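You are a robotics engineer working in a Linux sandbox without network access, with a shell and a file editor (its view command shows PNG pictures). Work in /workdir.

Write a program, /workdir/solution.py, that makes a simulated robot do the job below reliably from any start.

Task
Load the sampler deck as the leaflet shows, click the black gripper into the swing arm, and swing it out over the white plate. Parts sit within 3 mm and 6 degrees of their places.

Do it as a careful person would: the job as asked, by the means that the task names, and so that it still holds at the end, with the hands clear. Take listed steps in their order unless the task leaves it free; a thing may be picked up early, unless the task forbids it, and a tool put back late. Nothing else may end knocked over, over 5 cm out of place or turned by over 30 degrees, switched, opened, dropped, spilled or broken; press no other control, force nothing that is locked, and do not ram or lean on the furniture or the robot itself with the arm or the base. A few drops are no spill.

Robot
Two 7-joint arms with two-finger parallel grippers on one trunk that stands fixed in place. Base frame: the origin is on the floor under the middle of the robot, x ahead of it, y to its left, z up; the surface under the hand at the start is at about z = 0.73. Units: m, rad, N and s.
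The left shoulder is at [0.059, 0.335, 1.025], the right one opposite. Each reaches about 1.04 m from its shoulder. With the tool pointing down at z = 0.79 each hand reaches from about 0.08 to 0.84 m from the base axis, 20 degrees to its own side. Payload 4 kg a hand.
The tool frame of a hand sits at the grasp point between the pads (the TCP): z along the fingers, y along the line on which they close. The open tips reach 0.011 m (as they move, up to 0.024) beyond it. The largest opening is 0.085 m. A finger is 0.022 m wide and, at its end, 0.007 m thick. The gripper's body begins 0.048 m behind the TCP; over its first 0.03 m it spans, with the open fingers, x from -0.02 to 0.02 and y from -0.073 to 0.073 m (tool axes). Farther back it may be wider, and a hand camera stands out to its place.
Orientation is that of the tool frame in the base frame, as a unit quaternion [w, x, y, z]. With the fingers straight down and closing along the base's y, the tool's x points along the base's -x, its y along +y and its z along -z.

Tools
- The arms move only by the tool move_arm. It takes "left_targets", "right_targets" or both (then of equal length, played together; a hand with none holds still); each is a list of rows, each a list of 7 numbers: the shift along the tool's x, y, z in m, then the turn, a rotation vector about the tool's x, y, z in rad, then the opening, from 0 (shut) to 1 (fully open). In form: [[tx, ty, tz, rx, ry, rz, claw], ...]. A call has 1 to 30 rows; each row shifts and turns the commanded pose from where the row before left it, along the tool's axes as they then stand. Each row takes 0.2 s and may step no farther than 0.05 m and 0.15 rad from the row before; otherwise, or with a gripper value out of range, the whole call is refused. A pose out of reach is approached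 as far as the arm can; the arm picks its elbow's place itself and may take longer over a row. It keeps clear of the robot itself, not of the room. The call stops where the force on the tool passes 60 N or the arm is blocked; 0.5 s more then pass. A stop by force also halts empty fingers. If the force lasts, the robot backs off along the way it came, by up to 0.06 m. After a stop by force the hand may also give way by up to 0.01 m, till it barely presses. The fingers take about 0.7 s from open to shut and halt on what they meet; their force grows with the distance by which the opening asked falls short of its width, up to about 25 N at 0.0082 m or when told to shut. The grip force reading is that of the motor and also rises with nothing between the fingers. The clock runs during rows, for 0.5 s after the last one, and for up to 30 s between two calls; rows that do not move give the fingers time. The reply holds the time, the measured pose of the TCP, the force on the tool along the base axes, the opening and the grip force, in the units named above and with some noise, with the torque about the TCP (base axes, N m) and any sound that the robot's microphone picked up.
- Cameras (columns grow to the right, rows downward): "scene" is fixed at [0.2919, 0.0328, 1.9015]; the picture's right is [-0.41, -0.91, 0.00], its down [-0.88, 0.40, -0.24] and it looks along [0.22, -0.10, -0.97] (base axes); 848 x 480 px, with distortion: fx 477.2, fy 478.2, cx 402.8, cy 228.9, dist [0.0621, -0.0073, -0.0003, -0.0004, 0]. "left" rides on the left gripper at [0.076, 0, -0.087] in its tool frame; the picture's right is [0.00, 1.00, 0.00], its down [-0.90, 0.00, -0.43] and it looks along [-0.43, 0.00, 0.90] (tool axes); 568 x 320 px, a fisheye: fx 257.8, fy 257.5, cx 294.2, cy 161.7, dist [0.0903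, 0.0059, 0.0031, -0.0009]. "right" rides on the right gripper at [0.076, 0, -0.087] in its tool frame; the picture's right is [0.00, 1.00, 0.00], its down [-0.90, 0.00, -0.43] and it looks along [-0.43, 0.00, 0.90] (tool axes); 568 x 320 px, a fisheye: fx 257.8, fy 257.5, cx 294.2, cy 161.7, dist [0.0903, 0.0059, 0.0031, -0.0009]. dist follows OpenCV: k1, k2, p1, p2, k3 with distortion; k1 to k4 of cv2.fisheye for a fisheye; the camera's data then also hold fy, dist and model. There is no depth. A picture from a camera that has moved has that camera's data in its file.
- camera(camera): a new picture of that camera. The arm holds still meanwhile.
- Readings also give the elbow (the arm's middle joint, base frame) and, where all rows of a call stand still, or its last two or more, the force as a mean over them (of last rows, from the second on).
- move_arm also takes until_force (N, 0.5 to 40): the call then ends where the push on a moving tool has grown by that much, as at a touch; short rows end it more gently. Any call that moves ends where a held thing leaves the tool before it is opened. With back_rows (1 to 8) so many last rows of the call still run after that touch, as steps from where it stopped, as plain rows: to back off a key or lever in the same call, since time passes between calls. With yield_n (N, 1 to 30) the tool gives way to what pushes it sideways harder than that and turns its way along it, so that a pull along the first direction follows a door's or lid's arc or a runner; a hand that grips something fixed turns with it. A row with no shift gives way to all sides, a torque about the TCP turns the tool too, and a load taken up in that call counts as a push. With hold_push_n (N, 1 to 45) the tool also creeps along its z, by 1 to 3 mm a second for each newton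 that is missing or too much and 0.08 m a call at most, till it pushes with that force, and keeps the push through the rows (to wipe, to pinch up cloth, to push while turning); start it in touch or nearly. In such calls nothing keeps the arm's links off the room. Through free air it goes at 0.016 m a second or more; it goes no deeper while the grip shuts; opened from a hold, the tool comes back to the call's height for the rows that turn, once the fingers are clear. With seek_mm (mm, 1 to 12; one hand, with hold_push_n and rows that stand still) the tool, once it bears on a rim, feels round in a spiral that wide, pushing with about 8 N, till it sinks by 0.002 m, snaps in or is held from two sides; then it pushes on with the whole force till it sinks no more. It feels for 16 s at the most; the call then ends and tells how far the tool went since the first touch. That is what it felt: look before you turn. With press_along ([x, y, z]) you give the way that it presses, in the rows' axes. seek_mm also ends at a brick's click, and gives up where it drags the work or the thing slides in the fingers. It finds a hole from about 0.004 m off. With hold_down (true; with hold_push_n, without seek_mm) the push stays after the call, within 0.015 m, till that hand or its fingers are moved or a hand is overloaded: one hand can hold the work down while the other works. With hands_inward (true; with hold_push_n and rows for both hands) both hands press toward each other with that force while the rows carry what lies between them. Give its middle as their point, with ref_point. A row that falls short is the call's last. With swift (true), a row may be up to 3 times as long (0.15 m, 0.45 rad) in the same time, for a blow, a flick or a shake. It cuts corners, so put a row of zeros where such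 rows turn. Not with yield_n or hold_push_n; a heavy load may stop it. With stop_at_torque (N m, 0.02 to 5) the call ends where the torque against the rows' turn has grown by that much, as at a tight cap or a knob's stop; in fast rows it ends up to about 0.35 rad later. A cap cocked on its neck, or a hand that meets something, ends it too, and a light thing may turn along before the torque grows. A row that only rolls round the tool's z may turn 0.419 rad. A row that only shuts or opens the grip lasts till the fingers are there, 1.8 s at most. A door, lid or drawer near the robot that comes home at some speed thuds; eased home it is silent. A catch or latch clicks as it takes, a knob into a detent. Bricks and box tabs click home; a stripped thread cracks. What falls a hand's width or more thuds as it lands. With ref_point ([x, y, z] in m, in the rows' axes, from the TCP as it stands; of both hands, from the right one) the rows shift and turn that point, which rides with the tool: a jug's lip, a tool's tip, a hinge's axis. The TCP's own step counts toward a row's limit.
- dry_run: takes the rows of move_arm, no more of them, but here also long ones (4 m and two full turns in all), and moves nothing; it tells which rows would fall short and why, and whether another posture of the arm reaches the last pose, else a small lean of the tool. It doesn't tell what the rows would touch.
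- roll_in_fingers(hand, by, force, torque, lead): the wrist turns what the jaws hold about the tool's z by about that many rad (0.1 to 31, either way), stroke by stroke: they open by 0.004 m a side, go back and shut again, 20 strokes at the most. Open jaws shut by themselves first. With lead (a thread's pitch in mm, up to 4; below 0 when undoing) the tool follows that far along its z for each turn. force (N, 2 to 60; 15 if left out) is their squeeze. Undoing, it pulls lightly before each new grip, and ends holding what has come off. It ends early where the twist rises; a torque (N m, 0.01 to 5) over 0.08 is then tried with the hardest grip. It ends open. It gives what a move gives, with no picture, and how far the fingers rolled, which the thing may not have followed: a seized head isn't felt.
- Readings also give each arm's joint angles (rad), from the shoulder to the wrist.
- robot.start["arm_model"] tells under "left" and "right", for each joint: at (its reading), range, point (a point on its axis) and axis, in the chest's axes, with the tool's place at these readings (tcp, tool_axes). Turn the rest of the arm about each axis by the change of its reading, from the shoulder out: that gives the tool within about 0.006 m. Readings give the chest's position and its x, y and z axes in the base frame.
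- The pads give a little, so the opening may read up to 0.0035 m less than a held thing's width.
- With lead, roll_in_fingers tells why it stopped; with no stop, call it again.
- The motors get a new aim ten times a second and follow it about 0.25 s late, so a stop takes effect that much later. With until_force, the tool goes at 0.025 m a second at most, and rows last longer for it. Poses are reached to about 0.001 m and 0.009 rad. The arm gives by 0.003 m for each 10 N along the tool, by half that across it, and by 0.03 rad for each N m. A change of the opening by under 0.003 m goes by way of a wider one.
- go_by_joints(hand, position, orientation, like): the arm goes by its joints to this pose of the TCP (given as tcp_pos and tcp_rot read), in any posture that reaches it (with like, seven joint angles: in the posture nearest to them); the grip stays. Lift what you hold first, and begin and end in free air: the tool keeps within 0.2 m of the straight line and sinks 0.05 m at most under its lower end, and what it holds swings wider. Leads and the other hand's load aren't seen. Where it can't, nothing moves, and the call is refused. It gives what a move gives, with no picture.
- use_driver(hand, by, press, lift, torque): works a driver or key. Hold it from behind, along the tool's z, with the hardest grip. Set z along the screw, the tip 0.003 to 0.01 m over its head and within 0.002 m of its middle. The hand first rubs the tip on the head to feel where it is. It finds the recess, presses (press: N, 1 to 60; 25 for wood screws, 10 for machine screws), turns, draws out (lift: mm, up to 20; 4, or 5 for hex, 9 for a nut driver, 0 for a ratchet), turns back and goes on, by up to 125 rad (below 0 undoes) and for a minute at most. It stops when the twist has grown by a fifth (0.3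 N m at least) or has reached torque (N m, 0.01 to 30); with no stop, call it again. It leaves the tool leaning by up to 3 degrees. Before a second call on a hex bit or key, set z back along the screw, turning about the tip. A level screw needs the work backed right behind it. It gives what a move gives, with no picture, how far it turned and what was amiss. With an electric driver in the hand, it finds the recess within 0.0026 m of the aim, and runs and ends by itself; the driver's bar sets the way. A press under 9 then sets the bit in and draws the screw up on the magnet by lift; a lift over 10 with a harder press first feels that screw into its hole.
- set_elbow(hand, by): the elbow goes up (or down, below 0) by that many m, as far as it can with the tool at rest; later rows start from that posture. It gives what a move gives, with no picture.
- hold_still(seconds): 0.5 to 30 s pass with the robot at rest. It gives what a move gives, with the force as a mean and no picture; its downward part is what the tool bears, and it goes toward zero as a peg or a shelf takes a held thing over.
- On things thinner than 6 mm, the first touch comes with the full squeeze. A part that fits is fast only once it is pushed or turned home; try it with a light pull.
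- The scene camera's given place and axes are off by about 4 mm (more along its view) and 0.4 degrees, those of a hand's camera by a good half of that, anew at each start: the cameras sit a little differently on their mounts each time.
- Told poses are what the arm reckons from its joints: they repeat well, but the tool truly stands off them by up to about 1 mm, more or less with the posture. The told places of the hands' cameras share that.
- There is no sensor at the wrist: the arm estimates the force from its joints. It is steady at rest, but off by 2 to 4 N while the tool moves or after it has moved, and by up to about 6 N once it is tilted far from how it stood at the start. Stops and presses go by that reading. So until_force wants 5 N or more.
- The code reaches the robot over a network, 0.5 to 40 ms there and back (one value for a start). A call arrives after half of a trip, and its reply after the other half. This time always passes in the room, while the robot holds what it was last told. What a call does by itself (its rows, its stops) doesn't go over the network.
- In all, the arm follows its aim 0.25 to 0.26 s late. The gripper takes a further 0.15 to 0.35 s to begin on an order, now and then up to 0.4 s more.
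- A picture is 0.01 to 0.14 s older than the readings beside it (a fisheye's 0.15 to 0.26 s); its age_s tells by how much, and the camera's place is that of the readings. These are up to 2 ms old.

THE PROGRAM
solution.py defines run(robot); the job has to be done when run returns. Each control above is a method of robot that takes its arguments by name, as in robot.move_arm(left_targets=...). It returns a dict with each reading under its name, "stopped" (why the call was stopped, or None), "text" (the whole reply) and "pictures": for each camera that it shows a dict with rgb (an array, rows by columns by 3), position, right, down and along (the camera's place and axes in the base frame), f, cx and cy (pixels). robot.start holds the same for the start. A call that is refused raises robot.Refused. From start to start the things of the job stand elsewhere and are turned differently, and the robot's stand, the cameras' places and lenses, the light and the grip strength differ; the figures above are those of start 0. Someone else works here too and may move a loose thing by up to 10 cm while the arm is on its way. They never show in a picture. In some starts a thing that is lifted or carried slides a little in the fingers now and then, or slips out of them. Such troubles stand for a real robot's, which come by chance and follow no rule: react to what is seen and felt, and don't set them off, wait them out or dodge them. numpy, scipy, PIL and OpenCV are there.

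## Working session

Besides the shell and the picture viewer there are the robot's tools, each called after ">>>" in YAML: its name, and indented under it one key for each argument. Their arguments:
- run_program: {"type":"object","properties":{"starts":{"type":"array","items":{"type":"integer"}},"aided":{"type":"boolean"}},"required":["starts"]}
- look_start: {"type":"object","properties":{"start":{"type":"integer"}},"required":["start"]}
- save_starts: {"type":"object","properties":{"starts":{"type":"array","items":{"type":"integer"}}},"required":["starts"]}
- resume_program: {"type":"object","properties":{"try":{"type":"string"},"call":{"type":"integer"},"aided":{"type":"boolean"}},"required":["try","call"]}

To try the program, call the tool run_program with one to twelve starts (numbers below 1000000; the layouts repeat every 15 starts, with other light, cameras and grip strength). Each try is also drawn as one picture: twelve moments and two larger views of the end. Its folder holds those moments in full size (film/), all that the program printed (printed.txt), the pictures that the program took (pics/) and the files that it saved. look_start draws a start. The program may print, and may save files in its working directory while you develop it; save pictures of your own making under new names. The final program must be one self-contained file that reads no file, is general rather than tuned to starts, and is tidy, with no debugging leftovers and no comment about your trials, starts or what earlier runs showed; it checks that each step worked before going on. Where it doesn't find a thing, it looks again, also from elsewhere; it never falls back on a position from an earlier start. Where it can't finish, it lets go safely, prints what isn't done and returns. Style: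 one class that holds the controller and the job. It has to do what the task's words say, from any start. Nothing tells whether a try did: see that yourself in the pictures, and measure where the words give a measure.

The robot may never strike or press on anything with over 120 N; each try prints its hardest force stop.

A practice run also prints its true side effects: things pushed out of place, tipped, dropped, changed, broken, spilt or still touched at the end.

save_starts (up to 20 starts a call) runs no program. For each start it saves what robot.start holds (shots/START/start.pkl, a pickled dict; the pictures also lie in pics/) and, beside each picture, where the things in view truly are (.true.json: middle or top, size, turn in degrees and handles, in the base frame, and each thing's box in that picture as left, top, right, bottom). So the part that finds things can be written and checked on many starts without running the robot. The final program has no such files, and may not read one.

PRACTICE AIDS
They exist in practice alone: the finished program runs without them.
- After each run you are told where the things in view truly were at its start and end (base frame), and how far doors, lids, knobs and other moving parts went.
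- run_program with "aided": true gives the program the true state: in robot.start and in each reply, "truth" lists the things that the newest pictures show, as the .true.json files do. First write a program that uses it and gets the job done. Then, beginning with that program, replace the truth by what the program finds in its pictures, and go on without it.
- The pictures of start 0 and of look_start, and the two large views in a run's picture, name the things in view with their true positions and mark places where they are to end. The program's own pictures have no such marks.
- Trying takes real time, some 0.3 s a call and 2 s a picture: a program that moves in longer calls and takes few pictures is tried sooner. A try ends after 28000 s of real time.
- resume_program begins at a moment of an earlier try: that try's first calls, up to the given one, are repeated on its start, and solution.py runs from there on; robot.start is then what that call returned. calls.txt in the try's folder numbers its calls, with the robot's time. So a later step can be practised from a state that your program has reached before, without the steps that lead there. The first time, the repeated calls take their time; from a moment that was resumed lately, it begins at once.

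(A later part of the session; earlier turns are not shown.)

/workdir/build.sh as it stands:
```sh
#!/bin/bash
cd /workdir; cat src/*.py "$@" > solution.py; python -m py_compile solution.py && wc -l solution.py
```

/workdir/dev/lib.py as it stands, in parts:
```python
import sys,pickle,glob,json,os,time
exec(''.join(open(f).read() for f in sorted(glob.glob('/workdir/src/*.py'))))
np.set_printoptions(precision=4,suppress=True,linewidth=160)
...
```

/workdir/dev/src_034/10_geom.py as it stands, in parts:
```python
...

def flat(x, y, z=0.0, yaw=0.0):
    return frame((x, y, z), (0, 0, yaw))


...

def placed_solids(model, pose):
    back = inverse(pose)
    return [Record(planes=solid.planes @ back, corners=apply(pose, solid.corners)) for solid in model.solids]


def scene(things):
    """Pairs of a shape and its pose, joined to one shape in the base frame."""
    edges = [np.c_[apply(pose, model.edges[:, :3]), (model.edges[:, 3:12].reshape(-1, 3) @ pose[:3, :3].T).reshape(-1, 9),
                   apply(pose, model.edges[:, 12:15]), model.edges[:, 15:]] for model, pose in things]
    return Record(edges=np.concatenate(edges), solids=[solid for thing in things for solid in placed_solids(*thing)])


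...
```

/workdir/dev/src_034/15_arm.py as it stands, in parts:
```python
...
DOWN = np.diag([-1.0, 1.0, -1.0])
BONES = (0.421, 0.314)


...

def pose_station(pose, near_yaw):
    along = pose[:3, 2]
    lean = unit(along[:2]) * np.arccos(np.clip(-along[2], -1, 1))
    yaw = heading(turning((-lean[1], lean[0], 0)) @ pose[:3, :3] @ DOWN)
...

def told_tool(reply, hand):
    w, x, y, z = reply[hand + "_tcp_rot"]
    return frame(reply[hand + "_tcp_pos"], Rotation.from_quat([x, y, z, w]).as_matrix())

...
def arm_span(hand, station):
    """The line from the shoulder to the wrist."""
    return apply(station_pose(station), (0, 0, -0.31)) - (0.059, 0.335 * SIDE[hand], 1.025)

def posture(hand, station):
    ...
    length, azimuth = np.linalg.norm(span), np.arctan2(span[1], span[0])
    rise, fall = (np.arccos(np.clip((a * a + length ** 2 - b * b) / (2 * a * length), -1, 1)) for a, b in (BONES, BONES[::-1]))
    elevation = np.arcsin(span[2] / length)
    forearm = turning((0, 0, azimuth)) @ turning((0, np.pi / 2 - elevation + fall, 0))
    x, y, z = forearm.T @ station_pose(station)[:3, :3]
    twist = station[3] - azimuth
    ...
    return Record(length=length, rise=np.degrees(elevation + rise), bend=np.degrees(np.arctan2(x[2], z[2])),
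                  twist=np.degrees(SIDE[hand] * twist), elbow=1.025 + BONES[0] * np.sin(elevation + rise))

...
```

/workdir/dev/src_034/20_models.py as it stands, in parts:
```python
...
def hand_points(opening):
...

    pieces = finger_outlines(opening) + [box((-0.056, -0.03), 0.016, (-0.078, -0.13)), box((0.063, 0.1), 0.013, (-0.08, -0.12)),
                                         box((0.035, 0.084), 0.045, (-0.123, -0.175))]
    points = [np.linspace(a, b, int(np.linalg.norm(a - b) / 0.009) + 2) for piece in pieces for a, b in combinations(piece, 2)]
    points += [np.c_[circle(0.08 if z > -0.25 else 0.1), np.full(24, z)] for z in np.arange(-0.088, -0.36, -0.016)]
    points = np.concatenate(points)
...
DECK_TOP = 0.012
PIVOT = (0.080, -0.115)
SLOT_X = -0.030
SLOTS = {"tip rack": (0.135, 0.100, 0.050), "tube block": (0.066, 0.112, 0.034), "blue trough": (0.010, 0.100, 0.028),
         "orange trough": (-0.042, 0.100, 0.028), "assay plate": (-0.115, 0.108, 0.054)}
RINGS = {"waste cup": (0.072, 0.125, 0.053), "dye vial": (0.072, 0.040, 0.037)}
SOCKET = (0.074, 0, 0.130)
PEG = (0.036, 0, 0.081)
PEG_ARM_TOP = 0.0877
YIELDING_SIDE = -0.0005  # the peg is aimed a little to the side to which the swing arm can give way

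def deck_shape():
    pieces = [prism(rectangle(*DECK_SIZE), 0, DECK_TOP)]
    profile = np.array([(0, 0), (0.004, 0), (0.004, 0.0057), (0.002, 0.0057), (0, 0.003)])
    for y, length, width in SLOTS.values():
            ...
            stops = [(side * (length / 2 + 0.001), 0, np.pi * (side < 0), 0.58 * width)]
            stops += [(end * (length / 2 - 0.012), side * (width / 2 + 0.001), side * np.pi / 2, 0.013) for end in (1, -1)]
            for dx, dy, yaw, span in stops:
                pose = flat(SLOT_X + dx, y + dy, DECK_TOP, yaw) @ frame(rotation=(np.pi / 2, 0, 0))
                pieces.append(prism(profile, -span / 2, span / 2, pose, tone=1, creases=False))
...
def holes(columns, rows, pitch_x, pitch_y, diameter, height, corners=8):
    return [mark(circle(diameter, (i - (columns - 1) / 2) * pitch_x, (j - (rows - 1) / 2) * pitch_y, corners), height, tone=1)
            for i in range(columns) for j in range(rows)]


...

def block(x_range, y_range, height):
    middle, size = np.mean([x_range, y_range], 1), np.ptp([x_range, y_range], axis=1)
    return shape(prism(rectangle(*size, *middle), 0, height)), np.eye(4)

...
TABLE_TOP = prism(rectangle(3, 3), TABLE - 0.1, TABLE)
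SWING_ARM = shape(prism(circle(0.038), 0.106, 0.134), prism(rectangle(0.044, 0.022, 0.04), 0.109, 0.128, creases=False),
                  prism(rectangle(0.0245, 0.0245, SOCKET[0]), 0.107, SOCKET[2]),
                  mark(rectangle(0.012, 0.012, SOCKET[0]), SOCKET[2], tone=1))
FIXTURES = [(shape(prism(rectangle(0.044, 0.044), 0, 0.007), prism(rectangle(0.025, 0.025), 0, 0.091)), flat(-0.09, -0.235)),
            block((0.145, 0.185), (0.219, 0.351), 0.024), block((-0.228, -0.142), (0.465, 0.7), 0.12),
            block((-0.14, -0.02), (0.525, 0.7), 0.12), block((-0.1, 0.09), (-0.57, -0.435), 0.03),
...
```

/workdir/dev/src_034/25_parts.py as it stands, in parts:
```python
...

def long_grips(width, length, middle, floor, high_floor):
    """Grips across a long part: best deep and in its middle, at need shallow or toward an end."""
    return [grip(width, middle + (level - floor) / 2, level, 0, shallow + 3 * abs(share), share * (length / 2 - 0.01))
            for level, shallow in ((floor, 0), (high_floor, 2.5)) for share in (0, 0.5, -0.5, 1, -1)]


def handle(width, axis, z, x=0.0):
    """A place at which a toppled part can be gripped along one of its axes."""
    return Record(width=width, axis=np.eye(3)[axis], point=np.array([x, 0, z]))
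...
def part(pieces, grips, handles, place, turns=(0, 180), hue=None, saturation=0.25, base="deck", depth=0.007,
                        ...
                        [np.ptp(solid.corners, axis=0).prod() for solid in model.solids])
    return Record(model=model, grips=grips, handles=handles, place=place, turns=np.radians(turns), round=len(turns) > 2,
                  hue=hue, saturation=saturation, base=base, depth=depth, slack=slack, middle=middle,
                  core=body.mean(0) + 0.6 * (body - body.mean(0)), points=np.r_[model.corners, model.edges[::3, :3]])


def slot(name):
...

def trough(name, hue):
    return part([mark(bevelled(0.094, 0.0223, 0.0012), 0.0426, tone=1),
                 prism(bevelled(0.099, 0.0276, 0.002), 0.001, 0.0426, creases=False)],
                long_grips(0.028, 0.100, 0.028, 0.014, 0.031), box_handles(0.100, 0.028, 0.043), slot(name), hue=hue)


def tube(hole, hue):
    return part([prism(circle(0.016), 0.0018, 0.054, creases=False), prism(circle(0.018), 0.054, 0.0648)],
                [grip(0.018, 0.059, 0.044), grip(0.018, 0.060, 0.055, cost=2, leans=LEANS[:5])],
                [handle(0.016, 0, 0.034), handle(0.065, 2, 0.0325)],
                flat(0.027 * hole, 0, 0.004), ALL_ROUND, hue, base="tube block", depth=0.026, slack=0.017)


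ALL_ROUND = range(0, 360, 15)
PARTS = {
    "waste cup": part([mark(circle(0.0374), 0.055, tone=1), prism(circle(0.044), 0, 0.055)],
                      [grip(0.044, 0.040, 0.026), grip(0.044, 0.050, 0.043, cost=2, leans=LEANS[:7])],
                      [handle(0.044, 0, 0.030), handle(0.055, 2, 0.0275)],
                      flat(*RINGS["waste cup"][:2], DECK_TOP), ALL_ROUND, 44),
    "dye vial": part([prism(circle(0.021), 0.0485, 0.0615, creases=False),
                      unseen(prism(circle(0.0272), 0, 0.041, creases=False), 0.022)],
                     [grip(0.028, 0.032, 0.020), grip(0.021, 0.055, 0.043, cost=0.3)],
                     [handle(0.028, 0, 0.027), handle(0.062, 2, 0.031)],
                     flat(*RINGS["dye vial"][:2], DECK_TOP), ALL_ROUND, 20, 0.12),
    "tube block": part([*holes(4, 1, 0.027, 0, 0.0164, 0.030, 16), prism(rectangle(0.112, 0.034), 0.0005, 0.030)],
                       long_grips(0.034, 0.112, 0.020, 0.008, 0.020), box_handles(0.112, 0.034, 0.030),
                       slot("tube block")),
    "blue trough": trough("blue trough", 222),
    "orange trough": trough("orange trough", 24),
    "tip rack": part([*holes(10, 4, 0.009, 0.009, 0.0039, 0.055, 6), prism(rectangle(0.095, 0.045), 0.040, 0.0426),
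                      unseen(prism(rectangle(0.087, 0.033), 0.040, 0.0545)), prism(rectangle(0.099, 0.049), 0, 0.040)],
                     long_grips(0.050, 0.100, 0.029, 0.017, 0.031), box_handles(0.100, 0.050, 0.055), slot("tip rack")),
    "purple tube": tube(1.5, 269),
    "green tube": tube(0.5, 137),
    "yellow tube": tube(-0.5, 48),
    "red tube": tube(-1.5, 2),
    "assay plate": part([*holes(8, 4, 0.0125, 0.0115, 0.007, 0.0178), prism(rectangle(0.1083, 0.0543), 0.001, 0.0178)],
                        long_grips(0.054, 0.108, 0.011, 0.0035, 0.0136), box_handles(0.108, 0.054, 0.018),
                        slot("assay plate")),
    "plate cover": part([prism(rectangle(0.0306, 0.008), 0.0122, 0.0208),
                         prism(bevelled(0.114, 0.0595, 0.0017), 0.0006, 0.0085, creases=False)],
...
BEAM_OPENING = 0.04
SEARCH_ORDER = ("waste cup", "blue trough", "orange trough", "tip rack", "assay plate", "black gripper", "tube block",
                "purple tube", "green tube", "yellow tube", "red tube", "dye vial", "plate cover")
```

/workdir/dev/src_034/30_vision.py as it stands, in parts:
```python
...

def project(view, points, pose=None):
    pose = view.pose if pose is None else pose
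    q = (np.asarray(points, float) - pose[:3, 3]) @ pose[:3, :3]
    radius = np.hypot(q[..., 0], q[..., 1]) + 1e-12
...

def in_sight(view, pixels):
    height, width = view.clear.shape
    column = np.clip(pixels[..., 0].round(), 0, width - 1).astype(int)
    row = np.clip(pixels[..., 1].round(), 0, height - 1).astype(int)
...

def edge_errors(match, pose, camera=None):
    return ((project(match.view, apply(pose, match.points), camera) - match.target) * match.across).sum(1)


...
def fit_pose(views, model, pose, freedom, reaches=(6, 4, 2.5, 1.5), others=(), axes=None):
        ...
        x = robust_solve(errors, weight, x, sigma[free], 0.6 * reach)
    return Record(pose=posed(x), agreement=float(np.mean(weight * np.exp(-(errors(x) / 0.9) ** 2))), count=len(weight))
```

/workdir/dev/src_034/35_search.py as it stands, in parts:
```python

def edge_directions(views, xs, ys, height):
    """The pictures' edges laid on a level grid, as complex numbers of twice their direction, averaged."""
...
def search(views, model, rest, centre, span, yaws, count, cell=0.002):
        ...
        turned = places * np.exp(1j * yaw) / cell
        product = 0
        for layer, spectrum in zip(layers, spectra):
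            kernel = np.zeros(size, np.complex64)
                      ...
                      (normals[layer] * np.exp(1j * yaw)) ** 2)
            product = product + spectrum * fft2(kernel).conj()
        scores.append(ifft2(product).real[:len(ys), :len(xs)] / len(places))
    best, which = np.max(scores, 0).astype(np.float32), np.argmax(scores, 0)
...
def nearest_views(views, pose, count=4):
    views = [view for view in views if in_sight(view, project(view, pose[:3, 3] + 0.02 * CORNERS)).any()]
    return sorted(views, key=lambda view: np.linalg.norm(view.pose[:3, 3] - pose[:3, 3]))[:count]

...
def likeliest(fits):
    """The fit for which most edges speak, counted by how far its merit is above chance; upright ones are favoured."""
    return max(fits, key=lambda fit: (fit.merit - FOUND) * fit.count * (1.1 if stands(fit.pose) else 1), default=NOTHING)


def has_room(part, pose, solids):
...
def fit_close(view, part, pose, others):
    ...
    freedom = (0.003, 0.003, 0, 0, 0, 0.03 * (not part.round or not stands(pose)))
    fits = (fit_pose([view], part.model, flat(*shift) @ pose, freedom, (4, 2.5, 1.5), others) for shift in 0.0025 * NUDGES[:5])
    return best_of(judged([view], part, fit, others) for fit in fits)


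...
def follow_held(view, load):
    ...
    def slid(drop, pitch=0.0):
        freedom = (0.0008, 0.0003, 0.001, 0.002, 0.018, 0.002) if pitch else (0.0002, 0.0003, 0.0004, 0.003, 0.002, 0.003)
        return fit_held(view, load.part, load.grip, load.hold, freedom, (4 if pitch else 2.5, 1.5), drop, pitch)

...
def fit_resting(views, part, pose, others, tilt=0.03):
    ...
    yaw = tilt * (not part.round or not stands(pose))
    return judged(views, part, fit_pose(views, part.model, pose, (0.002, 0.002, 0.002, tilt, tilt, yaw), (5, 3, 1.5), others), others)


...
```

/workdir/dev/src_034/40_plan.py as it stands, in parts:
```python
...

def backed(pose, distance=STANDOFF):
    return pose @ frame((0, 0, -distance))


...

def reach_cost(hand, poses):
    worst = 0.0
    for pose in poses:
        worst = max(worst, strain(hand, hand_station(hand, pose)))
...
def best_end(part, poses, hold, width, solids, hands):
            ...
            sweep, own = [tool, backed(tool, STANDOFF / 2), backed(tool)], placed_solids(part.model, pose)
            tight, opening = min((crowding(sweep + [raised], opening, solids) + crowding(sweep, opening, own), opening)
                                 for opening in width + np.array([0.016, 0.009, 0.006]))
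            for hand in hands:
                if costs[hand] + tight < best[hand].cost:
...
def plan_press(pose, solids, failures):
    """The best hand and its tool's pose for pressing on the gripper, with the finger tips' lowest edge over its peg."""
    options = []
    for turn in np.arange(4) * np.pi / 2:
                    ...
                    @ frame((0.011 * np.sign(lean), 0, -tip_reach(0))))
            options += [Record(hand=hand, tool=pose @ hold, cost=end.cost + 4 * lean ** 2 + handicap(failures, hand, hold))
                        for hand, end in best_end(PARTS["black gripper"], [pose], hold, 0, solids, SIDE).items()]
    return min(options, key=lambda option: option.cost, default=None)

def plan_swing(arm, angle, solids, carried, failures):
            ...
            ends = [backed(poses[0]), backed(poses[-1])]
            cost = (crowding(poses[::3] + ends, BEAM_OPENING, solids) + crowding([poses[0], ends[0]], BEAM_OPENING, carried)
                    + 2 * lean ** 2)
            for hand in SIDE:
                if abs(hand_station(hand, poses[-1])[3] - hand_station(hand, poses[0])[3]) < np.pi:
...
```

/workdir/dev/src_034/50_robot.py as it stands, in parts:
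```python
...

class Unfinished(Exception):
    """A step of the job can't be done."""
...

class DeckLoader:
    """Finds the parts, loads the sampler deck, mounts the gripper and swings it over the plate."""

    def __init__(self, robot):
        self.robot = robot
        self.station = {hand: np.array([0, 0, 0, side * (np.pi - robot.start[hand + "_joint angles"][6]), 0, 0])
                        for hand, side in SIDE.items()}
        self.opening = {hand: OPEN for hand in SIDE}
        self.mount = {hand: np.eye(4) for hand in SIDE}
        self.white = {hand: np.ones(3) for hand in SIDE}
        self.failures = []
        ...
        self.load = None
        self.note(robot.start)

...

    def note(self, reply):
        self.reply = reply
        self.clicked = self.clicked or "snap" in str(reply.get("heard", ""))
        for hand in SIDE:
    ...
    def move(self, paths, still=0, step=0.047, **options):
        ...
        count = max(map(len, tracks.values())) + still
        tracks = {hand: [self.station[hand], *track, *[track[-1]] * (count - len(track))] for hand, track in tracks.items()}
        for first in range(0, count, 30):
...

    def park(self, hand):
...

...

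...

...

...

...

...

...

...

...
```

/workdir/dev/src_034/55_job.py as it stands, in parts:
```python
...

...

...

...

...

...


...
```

```bash
cd /workdir && cat > src/00_head.py <<'EOF'
"""Loads a sampler deck as its leaflet shows, clicks the gripper into the swing arm and swings it over the plate.

Every thing is known by a model of its edges. The models are searched for in the pictures of the hand cameras and
fitted to them; the deck serves to calibrate these cameras. Each transfer is planned against the models, watched by
the camera of the hand that makes it and checked afterwards. Lengths are in m and angles in rad unless noted; a pose
is a 4 x 4 matrix, in the robot's base frame unless noted.
"""

from contextlib import suppress
from functools import lru_cache
from itertools import combinations, permutations, product
from types import SimpleNamespace as Record

import cv2
import numpy as np
from numpy.linalg import inv as inverse
from scipy.fft import fft2, ifft2
from scipy.optimize import linprog
from scipy.spatial import ConvexHull
from scipy.spatial.transform import Rotation

TABLE = 0.730  # the height of the table
OPEN = 0.085  # the widest opening of the fingers

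# Moving
SETTLE = 4  # rows at rest before a picture
STANDOFF = 0.07  # how far a hand stands back from a grip while it looks
HOVER = 0.012  # how far a load hangs over what is to guide it
CLEARANCE = 0.018  # the distance kept from things on the way
CRUISE = 0.89  # the height at which an empty hand prefers to travel
BOWS = (0, 0.06, -0.06, 0.12, -0.12, 0.19, -0.19)  # sideways detours
LEANS = (0, 10, -10, 20, -20, 30, -30, 38, -38, 46, -46, 54)  # degrees by which a hand may lean in a grip
AWKWARD = 6.0  # a transfer that costs more than this may go by way of a free spot
NUDGES = np.array([(0, 0), (-1, 0), (1, 0), (0, 1), (0, -1), (-2, 0), (2, 0)])  # small steps round a place

# Seeing; the merit of a fit goes from 0 to 1
FAINT, FOUND, LIKELY, SURE = 0.2, 0.3, 0.38, 0.72
NOTHING = Record(pose=np.eye(4), merit=0.0, count=0)
PIXEL_NOISE = 1.0

# Checking
SEATED = 0.004  # how far any corner of a part on its place may be off
AT_STOP = 0.03  # how far the swing arm may stand from its stop
GOES = 12  # transfers allowed for one part, those to free spots included


EOF
cat > /tmp/tidy.py <<'EOF'
exec(open('dev/sub.py').read())
import re,glob
g='src/10_geom.py'
sub(g,'''    edges = [np.c_[apply(pose, model.edges[:, :3]), (model.edges[:, 3:12].reshape(-1, 3) @ pose[:3, :3].T).reshape(-1, 9),
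                   apply(pose, model.edges[:, 12:15]), model.edges[:, 15:]] for model, pose in things]
''','''    edges = []
    for model, pose in things:
        rows = model.edges
        directions = (rows[:, 3:12].reshape(-1, 3) @ pose[:3, :3].T).reshape(-1, 9)
        edges.append(np.c_[apply(pose, rows[:, :3]), directions, apply(pose, rows[:, 12:15]), rows[:, 15:]])
''')
sub(g,'''def flat(x, y, z=0.0, yaw=0.0):
''','''def flat(x, y, z=0.0, yaw=0.0):
    """A level pose."""
''')
sub(g,'''def placed_solids(model, pose):
''','''def placed_solids(model, pose):
    """A shape's solids at a pose."""
''')
a='src/15_arm.py'
sub(a,'''BONES = (0.421, 0.314)
''','''BONES = (0.421, 0.314)  # upper arm and forearm
SHOULDER = np.array([0.059, 0.335, 1.025])  # of the left arm
''')
sub(a,"- (0.059, 0.335 * SIDE[hand], 1.025)","- SHOULDER * (1, SIDE[hand], 1)")
sub(a,"elbow=1.025 + BONES","elbow=SHOULDER[2] + BONES")
sub(a,'''    rise, fall = (np.arccos(np.clip((a * a + length ** 2 - b * b) / (2 * a * length), -1, 1)) for a, b in (BONES, BONES[::-1]))
''','''    rise, fall = (np.arccos(np.clip((a * a + length ** 2 - b * b) / (2 * a * length), -1, 1))
                  for a, b in (BONES, BONES[::-1]))
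''')
sub(a,"    x, y, z = forearm.T @","    x, _, z = forearm.T @")
sub(a,'''def pose_station(pose, near_yaw):
''','''def pose_station(pose, near_yaw):
    """The station of a pose, with the yaw that is nearest to a given one."""
''')
sub(a,'''def told_tool(reply, hand):
''','''def told_tool(reply, hand):
    """A tool's pose as the robot reports it."""
''')

m='src/20_models.py'
sub(m,'''    pieces = finger_outlines(opening) + [box((-0.056, -0.03), 0.016, (-0.078, -0.13)), box((0.063, 0.1), 0.013, (-0.08, -0.12)),
                                         box((0.035, 0.084), 0.045, (-0.123, -0.175))]
    points = [np.linspace(a, b, int(np.linalg.norm(a - b) / 0.009) + 2) for piece in pieces for a, b in combinations(piece, 2)]
''','''    pieces = [*finger_outlines(opening), box((-0.056, -0.03), 0.016, (-0.078, -0.13)),
              box((0.063, 0.1), 0.013, (-0.08, -0.12)), box((0.035, 0.084), 0.045, (-0.123, -0.175))]
    points = [np.linspace(a, b, int(np.linalg.norm(a - b) / 0.009) + 2)
              for piece in pieces for a, b in combinations(piece, 2)]
''')
sub(m,'''PIVOT = (0.080, -0.115)
SLOT_X = -0.030
SLOTS =''','''PIVOT = (0.080, -0.115)  # the axis of the swing arm
SLOT_X = -0.030
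# What the leaflet puts into slots 1 to 5 (y, length, width) and into the two rings (x, y, outer diameter)
SLOTS =''')
sub(m,"SOCKET = (0.074, 0, 0.130)\nPEG = (0.036, 0, 0.081)\n","SOCKET = (0.074, 0, 0.130)  # its mouth, in the swing arm's frame\nPEG = (0.036, 0, 0.081)  # its root, in the black gripper's frame\n")
sub(m,'''def deck_shape():
''','''def deck_shape():
    """The deck with the stops round its slots, its rings and the swing arm's column."""
''')
sub(m,'''            stops += [(end * (length / 2 - 0.012), side * (width / 2 + 0.001), side * np.pi / 2, 0.013) for end in (1, -1)]
''','''            stops += [(end * (length / 2 - 0.012), side * (width / 2 + 0.001), side * np.pi / 2, 0.013)
                      for end in (1, -1)]
''')
sub(m,'''    return [mark(circle(diameter, (i - (columns - 1) / 2) * pitch_x, (j - (rows - 1) / 2) * pitch_y, corners), height, tone=1)
            for i in range(columns) for j in range(rows)]
''','''    """A grid of dark round marks."""
    xs, ys = ((np.arange(count) - (count - 1) / 2) * pitch for count, pitch in ((columns, pitch_x), (rows, pitch_y)))
    return [mark(circle(diameter, x, y, corners), height, tone=1) for x in xs for y in ys]
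''')
sub(m,'''def block(x_range, y_range, height):
''','''def block(x_range, y_range, height):
    """A box of room to keep out of, with its pose."""
''')
sub(m,'''SWING_ARM = shape(prism(circle(0.038), 0.106, 0.134), prism(rectangle(0.044, 0.022, 0.04), 0.109, 0.128, creases=False),
''','''SWING_ARM = shape(prism(circle(0.038), 0.106, 0.134),
                  prism(rectangle(0.044, 0.022, 0.04), 0.109, 0.128, creases=False),
''')
sub(m,'''FIXTURES = [(shape(prism(rectangle(0.044, 0.044), 0, 0.007), prism(rectangle(0.025, 0.025), 0, 0.091)), flat(-0.09, -0.235)),
            block(''','''POST = shape(prism(rectangle(0.044, 0.044), 0, 0.007), prism(rectangle(0.025, 0.025), 0, 0.091))
# What the hands keep clear of round the deck: the red post, the bench's other gear and its back
FIXTURES = [(POST, flat(-0.09, -0.235)),
            block(''')

p='src/25_parts.py'
s=open(p).read()
s=re.sub(r'(?<![\w.])grip\(','make_grip(',s); s=re.sub(r'(?<![\w.])part\(','make_part(',s)
open(p,'w').write(s)
between(p,'def long_grips','def handle','''def long_grips(width, length, middle, floor, high_floor):
    """Grips across a long part: best deep and in its middle, at need shallow or toward an end."""
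    return [make_grip(width, middle + (level - floor) / 2, level, cost=shallow + 3 * abs(share),
                      along=share * (length / 2 - 0.01))
            for level, shallow in ((floor, 0), (high_floor, 2.5)) for share in (0, 0.5, -0.5, 1, -1)]


''')
sub(p,'''def make_part(pieces, grips, handles, place, turns=(0, 180), hue=None, saturation=0.25, base="deck", depth=0.007,
         slack=0.003):''','''def make_part(pieces, grips, handles, place, turns=(0, 180), hue=None, saturation=0.25, base="deck", depth=0.007,
              slack=0.003):''')
sub(p,'''    return Record(model=model, grips=grips, handles=handles, place=place, turns=np.radians(turns), round=len(turns) > 2,
                  hue=hue, saturation=saturation, base=base, depth=depth, slack=slack, middle=middle,
                  core=body.mean(0) + 0.6 * (body - body.mean(0)), points=np.r_[model.corners, model.edges[::3, :3]])
''','''    return Record(model=model, grips=grips, handles=handles, place=place, turns=np.radians(turns),
                  round=len(turns) > 2, hue=hue, saturation=saturation, base=base, depth=depth, slack=slack,
                  middle=middle, core=body.mean(0) + 0.6 * (body - body.mean(0)),
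                  points=np.r_[model.corners, model.edges[::3, :3]])
''')
between(p,'def trough(','SEARCH_ORDER','''def trough(name, hue):
    return make_part(
        [mark(bevelled(0.094, 0.0223, 0.0012), 0.0426, tone=1),
         prism(bevelled(0.099, 0.0276, 0.002), 0.001, 0.0426, creases=False)],
        long_grips(0.028, 0.100, 0.028, 0.014, 0.031), box_handles(0.100, 0.028, 0.043), slot(name), hue=hue)


def tube(hole, hue):
    return make_part(
        [prism(circle(0.016), 0.0018, 0.054, creases=False), prism(circle(0.018), 0.054, 0.0648)],
        [make_grip(0.018, 0.059, 0.044), make_grip(0.018, 0.060, 0.055, cost=2, leans=LEANS[:5])],
        [handle(0.016, 0, 0.034), handle(0.065, 2, 0.0325)],
        flat(0.027 * hole, 0, 0.004), ALL_ROUND, hue, base="tube block", depth=0.026, slack=0.017)


ALL_ROUND = range(0, 360, 15)
# The parts, in the order of the leaflet
PARTS = {
    "waste cup": make_part(
        [mark(circle(0.0374), 0.055, tone=1), prism(circle(0.044), 0, 0.055)],
        [make_grip(0.044, 0.040, 0.026), make_grip(0.044, 0.050, 0.043, cost=2, leans=LEANS[:7])],
        [handle(0.044, 0, 0.030), handle(0.055, 2, 0.0275)],
        flat(*RINGS["waste cup"][:2], DECK_TOP), ALL_ROUND, hue=44),
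    "dye vial": make_part(
        [prism(circle(0.021), 0.0485, 0.0615, creases=False),
         unseen(prism(circle(0.0272), 0, 0.041, creases=False), 0.022)],
        [make_grip(0.028, 0.032, 0.020), make_grip(0.021, 0.055, 0.043, cost=0.3)],
        [handle(0.028, 0, 0.027), handle(0.062, 2, 0.031)],
        flat(*RINGS["dye vial"][:2], DECK_TOP), ALL_ROUND, hue=20, saturation=0.12),
    "tube block": make_part(
        [*holes(4, 1, 0.027, 0, 0.0164, 0.030, 16), prism(rectangle(0.112, 0.034), 0.0005, 0.030)],
        long_grips(0.034, 0.112, 0.020, 0.008, 0.020), box_handles(0.112, 0.034, 0.030), slot("tube block")),
    "blue trough": trough("blue trough", hue=222),
    "orange trough": trough("orange trough", hue=24),
    "tip rack": make_part(
        [*holes(10, 4, 0.009, 0.009, 0.0039, 0.055, 6), prism(rectangle(0.095, 0.045), 0.040, 0.0426),
         unseen(prism(rectangle(0.087, 0.033), 0.040, 0.0545)), prism(rectangle(0.099, 0.049), 0, 0.040)],
        long_grips(0.050, 0.100, 0.029, 0.017, 0.031), box_handles(0.100, 0.050, 0.055), slot("tip rack")),
    "purple tube": tube(1.5, hue=269),
    "green tube": tube(0.5, hue=137),
    "yellow tube": tube(-0.5, hue=48),
    "red tube": tube(-1.5, hue=2),
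    "assay plate": make_part(
        [*holes(8, 4, 0.0125, 0.0115, 0.007, 0.0178), prism(rectangle(0.1083, 0.0543), 0.001, 0.0178)],
        long_grips(0.054, 0.108, 0.011, 0.0035, 0.0136), box_handles(0.108, 0.054, 0.018), slot("assay plate")),
    "plate cover": make_part(
        [prism(rectangle(0.0306, 0.008), 0.0122, 0.0208),
         prism(bevelled(0.114, 0.0595, 0.0017), 0.0006, 0.0085, creases=False)],
        [make_grip(0.008, 0.017, 0.0115), make_grip(0.032, 0.017, 0.0115, 90, 1.0),
         *(make_grip(0.059, 0.006, 0.002, 0, 1.5 + 64 * abs(along), along)
           for along in (0.023, -0.023, 0.046, -0.046))],
        [], flat(0, 0, 0.0102), hue=206, saturation=0.05, base="assay plate"),
    "black gripper": make_part(
        [*(mark(circle(0.007, x, 0, 8), 0.105, tone=-1) for x in (-0.009, 0.009)),
         *(prism(rectangle(0.014, 0.004, 0, y), 0, 0.032) for y in (-0.032, 0.032)),
         prism(rectangle(0.020, 0.0696), 0.032, 0.0395), prism(rectangle(0.031, 0.022, 0.0315), PEG[2], PEG_ARM_TOP),
         prism(rectangle(0.0114, 0.0114, PEG[0]), 0.065, PEG[2]), prism(rectangle(0.0324, 0.0324), 0.040, 0.104)],
        [make_grip(0.034, 0.084, 0.068), make_grip(0.034, 0.084, 0.068, 180, 1.5),
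         make_grip(0.034, 0.098, 0.091, 90, 1.0), make_grip(0.034, 0.098, 0.091, 270, 1.0)],
        [handle(0.034, 0, 0.046), handle(0.034, 1, 0.062), handle(0.034, 1, 0.084)],
        flat(SOCKET[0] + PEG[0], YIELDING_SIDE, SOCKET[2] - PEG[2], np.pi), (0,), base="swing arm", depth=0.016,
        slack=0.005),
}
MODELS = {"deck": DECK, "leaflet": LEAFLET, "swing arm": SWING_ARM, **{name: PARTS[name].model for name in PARTS}}
BEAM_GRIPS = [make_grip(0.023, 0.119, 0.108, turn, along=0.042) for turn in (0, 180)]
BEAM_OPENING = 0.04
# Plain parts are looked for first, so that they can't be taken for the fainter ones
''')

v='src/30_vision.py'
sub(v,'''def project(view, points, pose=None):
''','''def project(view, points, pose=None):
    """The pixels at which a view shows points; a pose stands in for that of its camera."""
''')
sub(v,'''def in_sight(view, pixels):
''','''def in_sight(view, pixels):
    """Which of the pixels lie within the picture and beside the fingers."""
''')
sub(v,'''def edge_errors(match, pose, camera=None):
''','''def edge_errors(match, pose, camera=None):
    """By how many pixels the model's edges miss those matched to them."""
''')
sub(v,'''    return Record(pose=posed(x), agreement=float(np.mean(weight * np.exp(-(errors(x) / 0.9) ** 2))), count=len(weight))
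''','''    agreement = float(np.mean(weight * np.exp(-(errors(x) / 0.9) ** 2)))
    return Record(pose=posed(x), agreement=agreement, count=len(weight))
''')

f='src/35_search.py'
sub(f,'''def edge_directions(''','''# ---------------------------------------------------------------- finding and following parts

def edge_directions(''')
sub(f,"        product = 0\n","        overlap = 0\n")
sub(f,"product = product + spectrum","overlap = overlap + spectrum")
sub(f,"ifft2(product)","ifft2(overlap)")
sub(f,'''    views = [view for view in views if in_sight(view, project(view, pose[:3, 3] + 0.02 * CORNERS)).any()]
''','''    """The views that show a place from nearest by."""
    corners = pose[:3, 3] + list(product((-0.02, 0.02), (-0.02, 0.02), (0, 0.04)))
    views = [view for view in views if in_sight(view, project(view, corners)).any()]
''')
sub(f,'''    return max(fits, key=lambda fit: (fit.merit - FOUND) * fit.count * (1.1 if stands(fit.pose) else 1), default=NOTHING)
''','''    return max(fits, key=lambda fit: (fit.merit - FOUND) * fit.count * (1.1 if stands(fit.pose) else 1),
               default=NOTHING)
''')
sub(f,'''    fits = (fit_pose([view], part.model, flat(*shift) @ pose, freedom, (4, 2.5, 1.5), others) for shift in 0.0025 * NUDGES[:5])
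''','''    fits = (fit_pose([view], part.model, flat(*shift) @ pose, freedom, (4, 2.5, 1.5), others)
            for shift in 0.0025 * NUDGES[:5])
''')
sub(f,'''        freedom = (0.0008, 0.0003, 0.001, 0.002, 0.018, 0.002) if pitch else (0.0002, 0.0003, 0.0004, 0.003, 0.002, 0.003)
''','''        freedom = ((0.0008, 0.0003, 0.001, 0.002, 0.018, 0.002) if pitch
                   else (0.0002, 0.0003, 0.0004, 0.003, 0.002, 0.003))
''')
sub(f,'''    return judged(views, part, fit_pose(views, part.model, pose, (0.002, 0.002, 0.002, tilt, tilt, yaw), (5, 3, 1.5), others), others)
''','''    fit = fit_pose(views, part.model, pose, (0.002, 0.002, 0.002, tilt, tilt, yaw), (5, 3, 1.5), others)
    return judged(views, part, fit, others)
''')

q='src/40_plan.py'
sub(q,'''def backed(pose, distance=STANDOFF):
''','''def backed(pose, distance=STANDOFF):
    """A tool pose drawn back along the fingers."""
''')
sub(q,'''def reach_cost(hand, poses):
''','''def reach_cost(hand, poses):
    """A cost for the worst strain of an arm at some tool poses; endless if one is out of reach."""
''')
sub(q,'''            tight, opening = min((crowding(sweep + [raised], opening, solids) + crowding(sweep, opening, own), opening)
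                                 for opening in width + np.array([0.016, 0.009, 0.006]))
''','''            tight, opening = min((crowding(sweep + [raised], span, solids) + crowding(sweep, span, own), span)
                                 for span in width + np.array([0.016, 0.009, 0.006]))
''')
sub(q,'''    """The best hand and its tool's pose for pressing on the gripper, with the finger tips' lowest edge over its peg."""
''','''    """The best hand and tool pose for pressing on the gripper, with the finger tips' lowest edge over its peg."""
''')
sub(q,'''            options += [Record(hand=hand, tool=pose @ hold, cost=end.cost + 4 * lean ** 2 + handicap(failures, hand, hold))
                        for hand, end in best_end(PARTS["black gripper"], [pose], hold, 0, solids, SIDE).items()]
''','''            for hand, end in best_end(PARTS["black gripper"], [pose], hold, 0, solids, SIDE).items():
                cost = end.cost + 4 * lean ** 2 + handicap(failures, hand, hold)
                options.append(Record(hand=hand, tool=pose @ hold, cost=cost))
''')
sub(q,'''            cost = (crowding(poses[::3] + ends, BEAM_OPENING, solids) + crowding([poses[0], ends[0]], BEAM_OPENING, carried)
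                    + 2 * lean ** 2)
''','''            cost = (crowding(poses[::3] + ends, BEAM_OPENING, solids)
                    + crowding([poses[0], ends[0]], BEAM_OPENING, carried) + 2 * lean ** 2)
''')

r='src/50_robot.py'
between(r,'class Unfinished','    def __init__','''class DeckLoader:
    """Finds the parts, loads the sampler deck, mounts the gripper and swings it over the plate."""

    class Setback(Exception):
        """An attempt went wrong and has to be made anew."""

    class Unfinished(Exception):
        """A step of the job can't be done."""

''')
between(r,'        self.mount = {hand','        self.note(robot.start)','''        self.mount = {hand: np.eye(4) for hand in SIDE}  # how each camera sits off its told pose
        self.white = {hand: np.ones(3) for hand in SIDE}  # each camera's colour cast
        self.poses = {}  # where things were last seen
        self.seated = []  # the parts that are on their places
        self.strays = []  # the parts that have to be found again
        self.doubts = {name: 0 for name in PARTS}  # how often each part was missed where it was expected
        self.failures = []  # the plans that failed in the present step
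        self.jams = 0  # how often the present part has stopped on a rim
        self.clicked = False  # whether the socket's catch was heard to take
        self.load = None  # what is in the fingers
        self.reply = None
''')
sub(r,'''    def note(self, reply):
''','''    def note(self, reply):
        """Takes in the robot's latest readings."""
''')
sub(r,'''        tracks = {hand: [self.station[hand], *track, *[track[-1]] * (count - len(track))] for hand, track in tracks.items()}
''','''        tracks = {hand: [self.station[hand], *track, *[track[-1]] * (count - len(track))]
                  for hand, track in tracks.items()}
''')
sub(r,'''        if path is None or not self.move({hand: path}, still):
            raise Setback("the way was barred")
''','''        if path is None:
            raise Setback("no free way was found")
        if not self.move({hand: path}, still):
            raise Setback("the hand did not get through")
''')
sub(r,'''            views += self.look_with_both(*(viewpoint(hand, self.on_deck((x, y + 0.24 * side, 0)), 0.38, (180 + turn) * side, lean)
                                           for hand, side in SIDE.items()))
''','''            stations = [viewpoint(hand, self.on_deck((x, y + 0.24 * side, 0)), 0.38, (180 + turn) * side, lean)
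                        for hand, side in SIDE.items()]
            views += self.look_with_both(*stations)
''')
sub(r,'''    def goal(self, name):
''','''    def goal(self, name):
        """The pose in which a part belongs."""
''')
between(r,'    def find_deck','    def calibrate','''    def find_deck(self):
        """Looks for the deck in the first pictures and, till it is found, from other places over the table."""
        views = [self.view_of(hand, self.robot.start["pictures"][hand]) for hand in SIDE]
        yaws = np.radians(np.arange(-21, 22, 1.5))
        for aim in (None, (0.6, 0.0), (0.6, 0.15), (0.6, -0.15), (0.45, 0.0)):
            if aim:
                views = self.look_with_both(*(viewpoint(hand, (aim[0], aim[1] + 0.15 * side, TABLE), 0.42, 180 * side, 15)
                                              for hand, side in SIDE.items()))
            guesses = search(views, DECK, np.eye(4), (0.6, 0), (0.35, 0.55), yaws, 3, 0.003)
            fits = [fit_pose(views, DECK, guess.pose, (0.01, 0.01, 0, 0, 0, 0.03)) for guess in guesses]
            best = max(fits, key=lambda fit: fit.agreement, default=None)
            if best and best.agreement > LIKELY:
                self.poses["deck"] = best.pose
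                return
        raise Unfinished("the deck was not found")

''')
sub(r,'''                views = self.look_with_both(*(viewpoint(hand, (aim[0], aim[1] + 0.15 * side, TABLE), 0.42, 180 * side, 15)
                                              for hand, side in SIDE.items()))
''','''                stations = [viewpoint(hand, (aim[0], aim[1] + 0.15 * side, TABLE), 0.42, 180 * side, 15)
                            for hand, side in SIDE.items()]
                views = self.look_with_both(*stations)
''')
sub(r,'''            return np.concatenate([edge_errors(match, deck, match.view.told @ mount[match.view.hand]) for match in matches])
''','''            return np.concatenate([edge_errors(m, deck, m.view.told @ mount[m.view.hand]) for m in matches])
''')
sub(r,'''    def find_leaflet(self, views):
''','''    def find_leaflet(self, views):
        """Finds the leaflet's stand behind the deck, which the hands have to keep clear of."""
''')
sub(r,'''    def find_all(self):
''','''    def find_all(self):
        """Finds the deck, calibrates the cameras on it and finds everything else; looks again for what is missing."""
''')

j='src/55_job.py'
sub(j,'''            if np.linalg.norm(hover - self.station[hand]) > 0.3 or np.linalg.norm((hover - self.station[hand])[:2]) > 0.02:
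''','''            way = hover - self.station[hand]
            if np.linalg.norm(way) > 0.3 or np.linalg.norm(way[:2]) > 0.02:
''')
sub(j,'''            if pose_distance(planned, load.hold) > 0.006 and crowding([goal @ leave.turn @ load.hold], leave.opening,
                                                                      self.solids() + [TABLE_TOP]) == np.inf:
                leave = best_end(load.part, [goal], load.hold, load.grip.width, self.solids() + [TABLE_TOP], [hand]).get(hand)
                if not leave:
''','''            slid = pose_distance(planned, load.hold) > 0.006
            if slid and crowding([goal @ leave.turn @ load.hold], leave.opening, self.obstacles()) == np.inf:
                leave = self.way_to_leave([goal])
                if not leave:
''')
sub(j,'''    def carry(self, goal, leave):
''','''    def way_to_leave(self, poses):
        """The best way to leave the load, as it now sits in the fingers, at one of the poses, if there is any."""
        load = self.load
        return best_end(load.part, poses, load.hold, load.grip.width, self.obstacles(), [load.hand]).get(load.hand)

    def carry(self, goal, leave):
''')
sub(j,'''        spots = free_spots(load.part, self.poses["deck"], self.solids(), yaws=range(0, 360, 45))
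        leave = best_end(load.part, spots, load.hold, load.grip.width, self.solids() + [TABLE_TOP], [hand]).get(hand)
''','''        leave = self.way_to_leave(free_spots(load.part, self.poses["deck"], self.solids(), yaws=range(0, 360, 45)))
''')
sub(r,"points, self.solids() + [TABLE_TOP], bool(self.load))","points, self.obstacles(), bool(self.load))")
sub(r,'''    def goal(self, name):
''','''    def obstacles(self):
        return self.solids() + [TABLE_TOP]

    def goal(self, name):
''')
sub(j,'''        """Presses the gripper's peg home with the finger tips, harder each time, till the catch is heard to take."""
''','''        """Presses the gripper's peg home with the finger tips till the catch is heard; returns the hand that did."""
''')
sub(j,'''                self.move({hand: [self.station_for(hand, moved(tool, (0, 0, -0.012)))]}, step=0.002, until_force=force)
''','''                self.move({hand: [deepest]}, step=0.002, until_force=force)
''')
sub(j,'''        for force in (15, 15, 22):
''','''        deepest = self.station_for(hand, moved(tool, (0, 0, -0.012)))
        for force in (15, 15, 22):
''')
sub(j,'''        self.poses[name] = fit_pose(views, part.model, goal, (0.001, 0.001, 0, 0, 0, 0.01 * (not part.round)), (3, 1.5), others).pose
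''','''        freedom = (0.001, 0.001, 0, 0, 0, 0.01 * (not part.round))
        self.poses[name] = fit_pose(views, part.model, goal, freedom, (3, 1.5), others).pose
''')
sub(j,'''            self.log("note", name, "SETBACK", setback)
''','''            print(f"Setback with the {name}: {setback}.")
            self.log("note", name, "SETBACK", setback)
''')
sub(j,'''            self.log("note", "swing", "SETBACK", setback)
''','''            print(f"Setback with the swing arm: {setback}.")
            self.log("note", "swing", "SETBACK", setback)
''')
sub(j,'''            if abs(self.reply[hand + "_opening"] - BEAM_GRIPS[0].width) < 0.004:
                self.move({hand: stations[1:]}, 2, until_force=25)
                self.log("grip", "swing")
                self.poses["swing arm"] = self.tool(hand) @ inverse(back @ plan.poses[0]) @ arm
                self.poses["black gripper"] = self.goal("black gripper")
''','''            if abs(self.reply[hand + "_opening"] - BEAM_GRIPS[0].width) >= 0.004:
                raise Setback("the grip has the wrong width")
            self.move({hand: stations[1:]}, 2, until_force=25)
            self.log("grip", "swing")
            self.poses["swing arm"] = self.tool(hand) @ inverse(back @ plan.poses[0]) @ arm
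            self.poses["black gripper"] = self.goal("black gripper")
''')
sub(j,'''        """Takes the swing arm by its beam and leads it round to its stop."""''','''        """Takes the swing arm by its beam and leads it round to its stop; returns the plan by which it went."""''')
sub(j,'''    def install(self, name):
''','''    def install(self, name):
        """Brings a part to its place, in as many goes as that takes."""
''')
sub(j,'''    def run(self):
        try:''','''    def run(self):
        """Does the job step by step, or tells what is left undone."""
        try:''')
sub(j,'''Not done: {', '.join(left)}.")
        self.finish()
''','''Not done: {', '.join(left)}.")
        finally:
            self.finish()
''')
for f in (r,j):
    s=open(f).read()
    s=re.sub(r'(?<!class )(?<![\w."])(Setback|Unfinished)(?=[(),]| as )',r'self.\1',s)
    open(f,'w').write(s)
fs=sorted(glob.glob('src/*.py'))
for f in fs:
    s=open(f).read().strip('\n')+'\n'
    if f!=fs[-1]: s+='\n' if f==r else '\n\n'
    open(f,'w').write(s)
EOF
python /tmp/tidy.py && cat > final.sh <<'EOF'
#!/bin/bash
cd /workdir
cat src/*.py | grep -v '^\s*self\.log(' | python -c "
import sys
s=sys.stdin.read(); stub='\n    def log(self, *a):\n        pass\n'; assert s.count(stub)==1
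open('solution.py','w').write(s.replace(stub,''))"
python -m py_compile solution.py && wc -l solution.py && md5sum solution.py
EOF
chmod +x final.sh && ./final.sh; awk 'length>120 {print FILENAME": "FNR": "length}' solution.py; grep -n "Setback\|Unfinished" solution.py; grep -n "log" solution.py
```

```text
1850 solution.py
2d8f221db88d077273c0f6ee8c4de4c4  solution.py
1193:    class Setback(Exception):
1196:    class Unfinished(Exception):
1271:            raise self.Setback("no free way was found")
1273:            raise self.Setback("the hand did not get through")
1283:            with suppress(self.Setback):
1319:        with suppress(self.Setback):
1324:            with suppress(self.Setback):
1386:        raise self.Unfinished("the deck was not found")
1464:            raise self.Unfinished("not found: " + ", ".join(missing))
1497:            raise self.Unfinished(f"the {name} was lost")
1512:            raise self.Setback("it is not where it was")
1514:            raise self.Setback("other things are not where they were")
1519:            raise self.Setback("the fingers met something")
1522:            raise self.Setback("the grip has the wrong width")
1526:            raise self.Setback("it is not in the fingers as it should be")
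1543:            raise self.Setback("it slipped out of the fingers")
1552:            raise self.Setback("it is not seen in the fingers")
1579:                    raise self.Setback("it has turned too far in the fingers")
1584:        raise self.Setback("it does not stay still in the fingers")
1603:            raise self.Setback("it can't be pressed")
1631:        raise self.Setback("it jams")
1637:        with suppress(self.Setback):
1674:            raise self.Setback("it is not seen on its place")
1698:                raise self.Setback("it can't be gripped")
1702:        except self.Setback as setback:
1703:            print(f"Setback with the {name}: {setback}.")
1750:            raise self.Unfinished(f"the {name} would not go to its place")
1776:        raise self.Unfinished("the parts would not stay on their places")
1788:            raise self.Unfinished("the swing arm can't be gripped")
1797:                raise self.Setback("the fingers met something")
1800:                raise self.Setback("the grip has the wrong width")
1804:        except self.Setback as setback:
1805:            print(f"Setback with the swing arm: {setback}.")
1817:                raise self.Unfinished("parts have left their places")
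1821:        raise self.Unfinished("the swing arm would not go over the plate")
1825:        with suppress(self.Setback, self.robot.Refused):
1840:        except (self.Unfinished, self.Setback, self.robot.Refused) as trouble:
686:        level = np.log(lookup(view.image, pixels) + 40)
```

```bash
cd /workdir && cat > dev/lint.py <<'EOF'
import ast,symtable,builtins,re,sys
src=open('solution.py').read()
top=symtable.symtable(src,'solution.py','exec')
defined={s.get_name() for s in top.get_symbols() if s.is_assigned() or s.is_imported() or s.is_namespace()}
def walk(t):
    for s in t.get_symbols():
        n=s.get_name()
        if s.is_global() and s.is_referenced() and n not in defined and not hasattr(builtins,n): print('UNDEFINED',n,'in',t.get_name())
        if t.get_type()=='function' and s.is_local() and n in defined: print('shadow',n,'in',t.get_name(),t.get_lineno())
    for c in t.get_children(): walk(c)
walk(top)
for n in sorted(defined):
    if len(re.findall(r'\b'+n+r'\b',src))<2: print('unused',n)
tree=ast.parse(src)
for c in tree.body:
    if isinstance(c,ast.ClassDef):
        have={m.name for m in c.body if isinstance(m,(ast.FunctionDef,ast.ClassDef))}
        have|={n.attr for n in ast.walk(c) if isinstance(n,ast.Attribute) and isinstance(n.ctx,ast.Store) and getattr(n.value,'id','')=='self'}
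        used={n.attr for n in ast.walk(c) if isinstance(n,ast.Attribute) and isinstance(n.ctx,ast.Load) and getattr(n.value,'id','')=='self'}
        print('missing attrs',used-have,'unused',have-used)
for f in ast.walk(tree):
    if isinstance(f,ast.FunctionDef):
        st={n.id for n in ast.walk(f) if isinstance(n,ast.Name) and isinstance(n.ctx,ast.Store)}|{a.arg for a in f.args.args}
        ld={n.id for n in ast.walk(f) if isinstance(n,ast.Name) and isinstance(n.ctx,ast.Load)}
        if st-ld-{'_'}: print('unused local',f.name,st-ld-{'_'})
EOF
python dev/lint.py; python - <<'EOF'
import importlib.util,numpy as np,glob,subprocess
def load(txt):
    g={}; exec(txt,g); return g
new=load(open('/workdir/solution.py').read())
old=load(''.join(open(f).read() for f in sorted(glob.glob('/workdir/dev/src_034/*.py'))))
for n in old['MODELS']:
    assert np.allclose(old['MODELS'][n].edges,new['MODELS'][n].edges),n
for n,p in old['PARTS'].items():
    q=new['PARTS'][n]
    for k in ('hue','saturation','base','depth','slack','round'): assert getattr(p,k)==getattr(q,k),(n,k)
    assert np.allclose(p.place,q.place) and len(p.grips)==len(q.grips)
    for a,b in zip(p.grips,q.grips): assert np.allclose(a.aim,b.aim) and a.cost==b.cost and a.depth==b.depth and a.width==b.width and np.allclose(a.leans,b.leans)
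assert list(old['PARTS'])==list(new['PARTS'])
assert np.allclose(old['hand_points'](0.03),new['hand_points'](0.03))
th=lambda g:g['scene']([(g['DECK'],g['flat'](.1,.2,.3,.4)),(g['SWING_ARM'],g['frame']((0,1,0),(.1,.2,.3)))]).edges
assert np.allclose(th(old),th(new)); print('same')
EOF
ls shots | head -50; ls
```

```text
shadow turn in interpolate 298
shadow turn in make_grip 420
shadow name in slot 461
shadow name in trough 465
shadow turn in genexpr 925
shadow turn in facing 936
shadow turn in best_end 1004
shadow turn in genexpr 1034
shadow turn in genexpr 1084
shadow turn in plan_press 1106
shadow turn in plan_swing 1119
shadow turn in route 1136
shadow name in __init__ 1199
shadow turn in survey 1329
shadow name in things 1346
shadow name in goal 1357
shadow name in register 1361
shadow name in find_parts 1437
shadow turn in find_all 1445
shadow name in find_all 1445
shadow name in notice_strays 1466
shadow name in find_astray 1475
shadow name in find_again 1487
shadow turn in find_again 1487
shadow name in take 1502
shadow name in in_place 1653
shadow name in transfer 1664
shadow name in is_fast 1678
shadow name in plan_for 1682
shadow name in carry_out 1692
shadow name in is_on_place 1710
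shadow name in make_room 1717
shadow name in unseat 1731
shadow name in bring 1734
shadow name in install 1746
shadow name in misplaced_parts 1755
shadow name in install_all 1765
shadow name in swing 1782
shadow name in run 1832
missing attrs set() unused {'__init__', 'run'}
same
0
1
10
11
12
13
14
19
2
3
34
4
40
41
42
43
49
5
50
51
52
53
54
55
56
57
58
59
6
60
64
7
79
8
9
__pycache__
build.sh
data
dev
final.sh
pics
runs
set
shots
solution.py
src
start0
v
```

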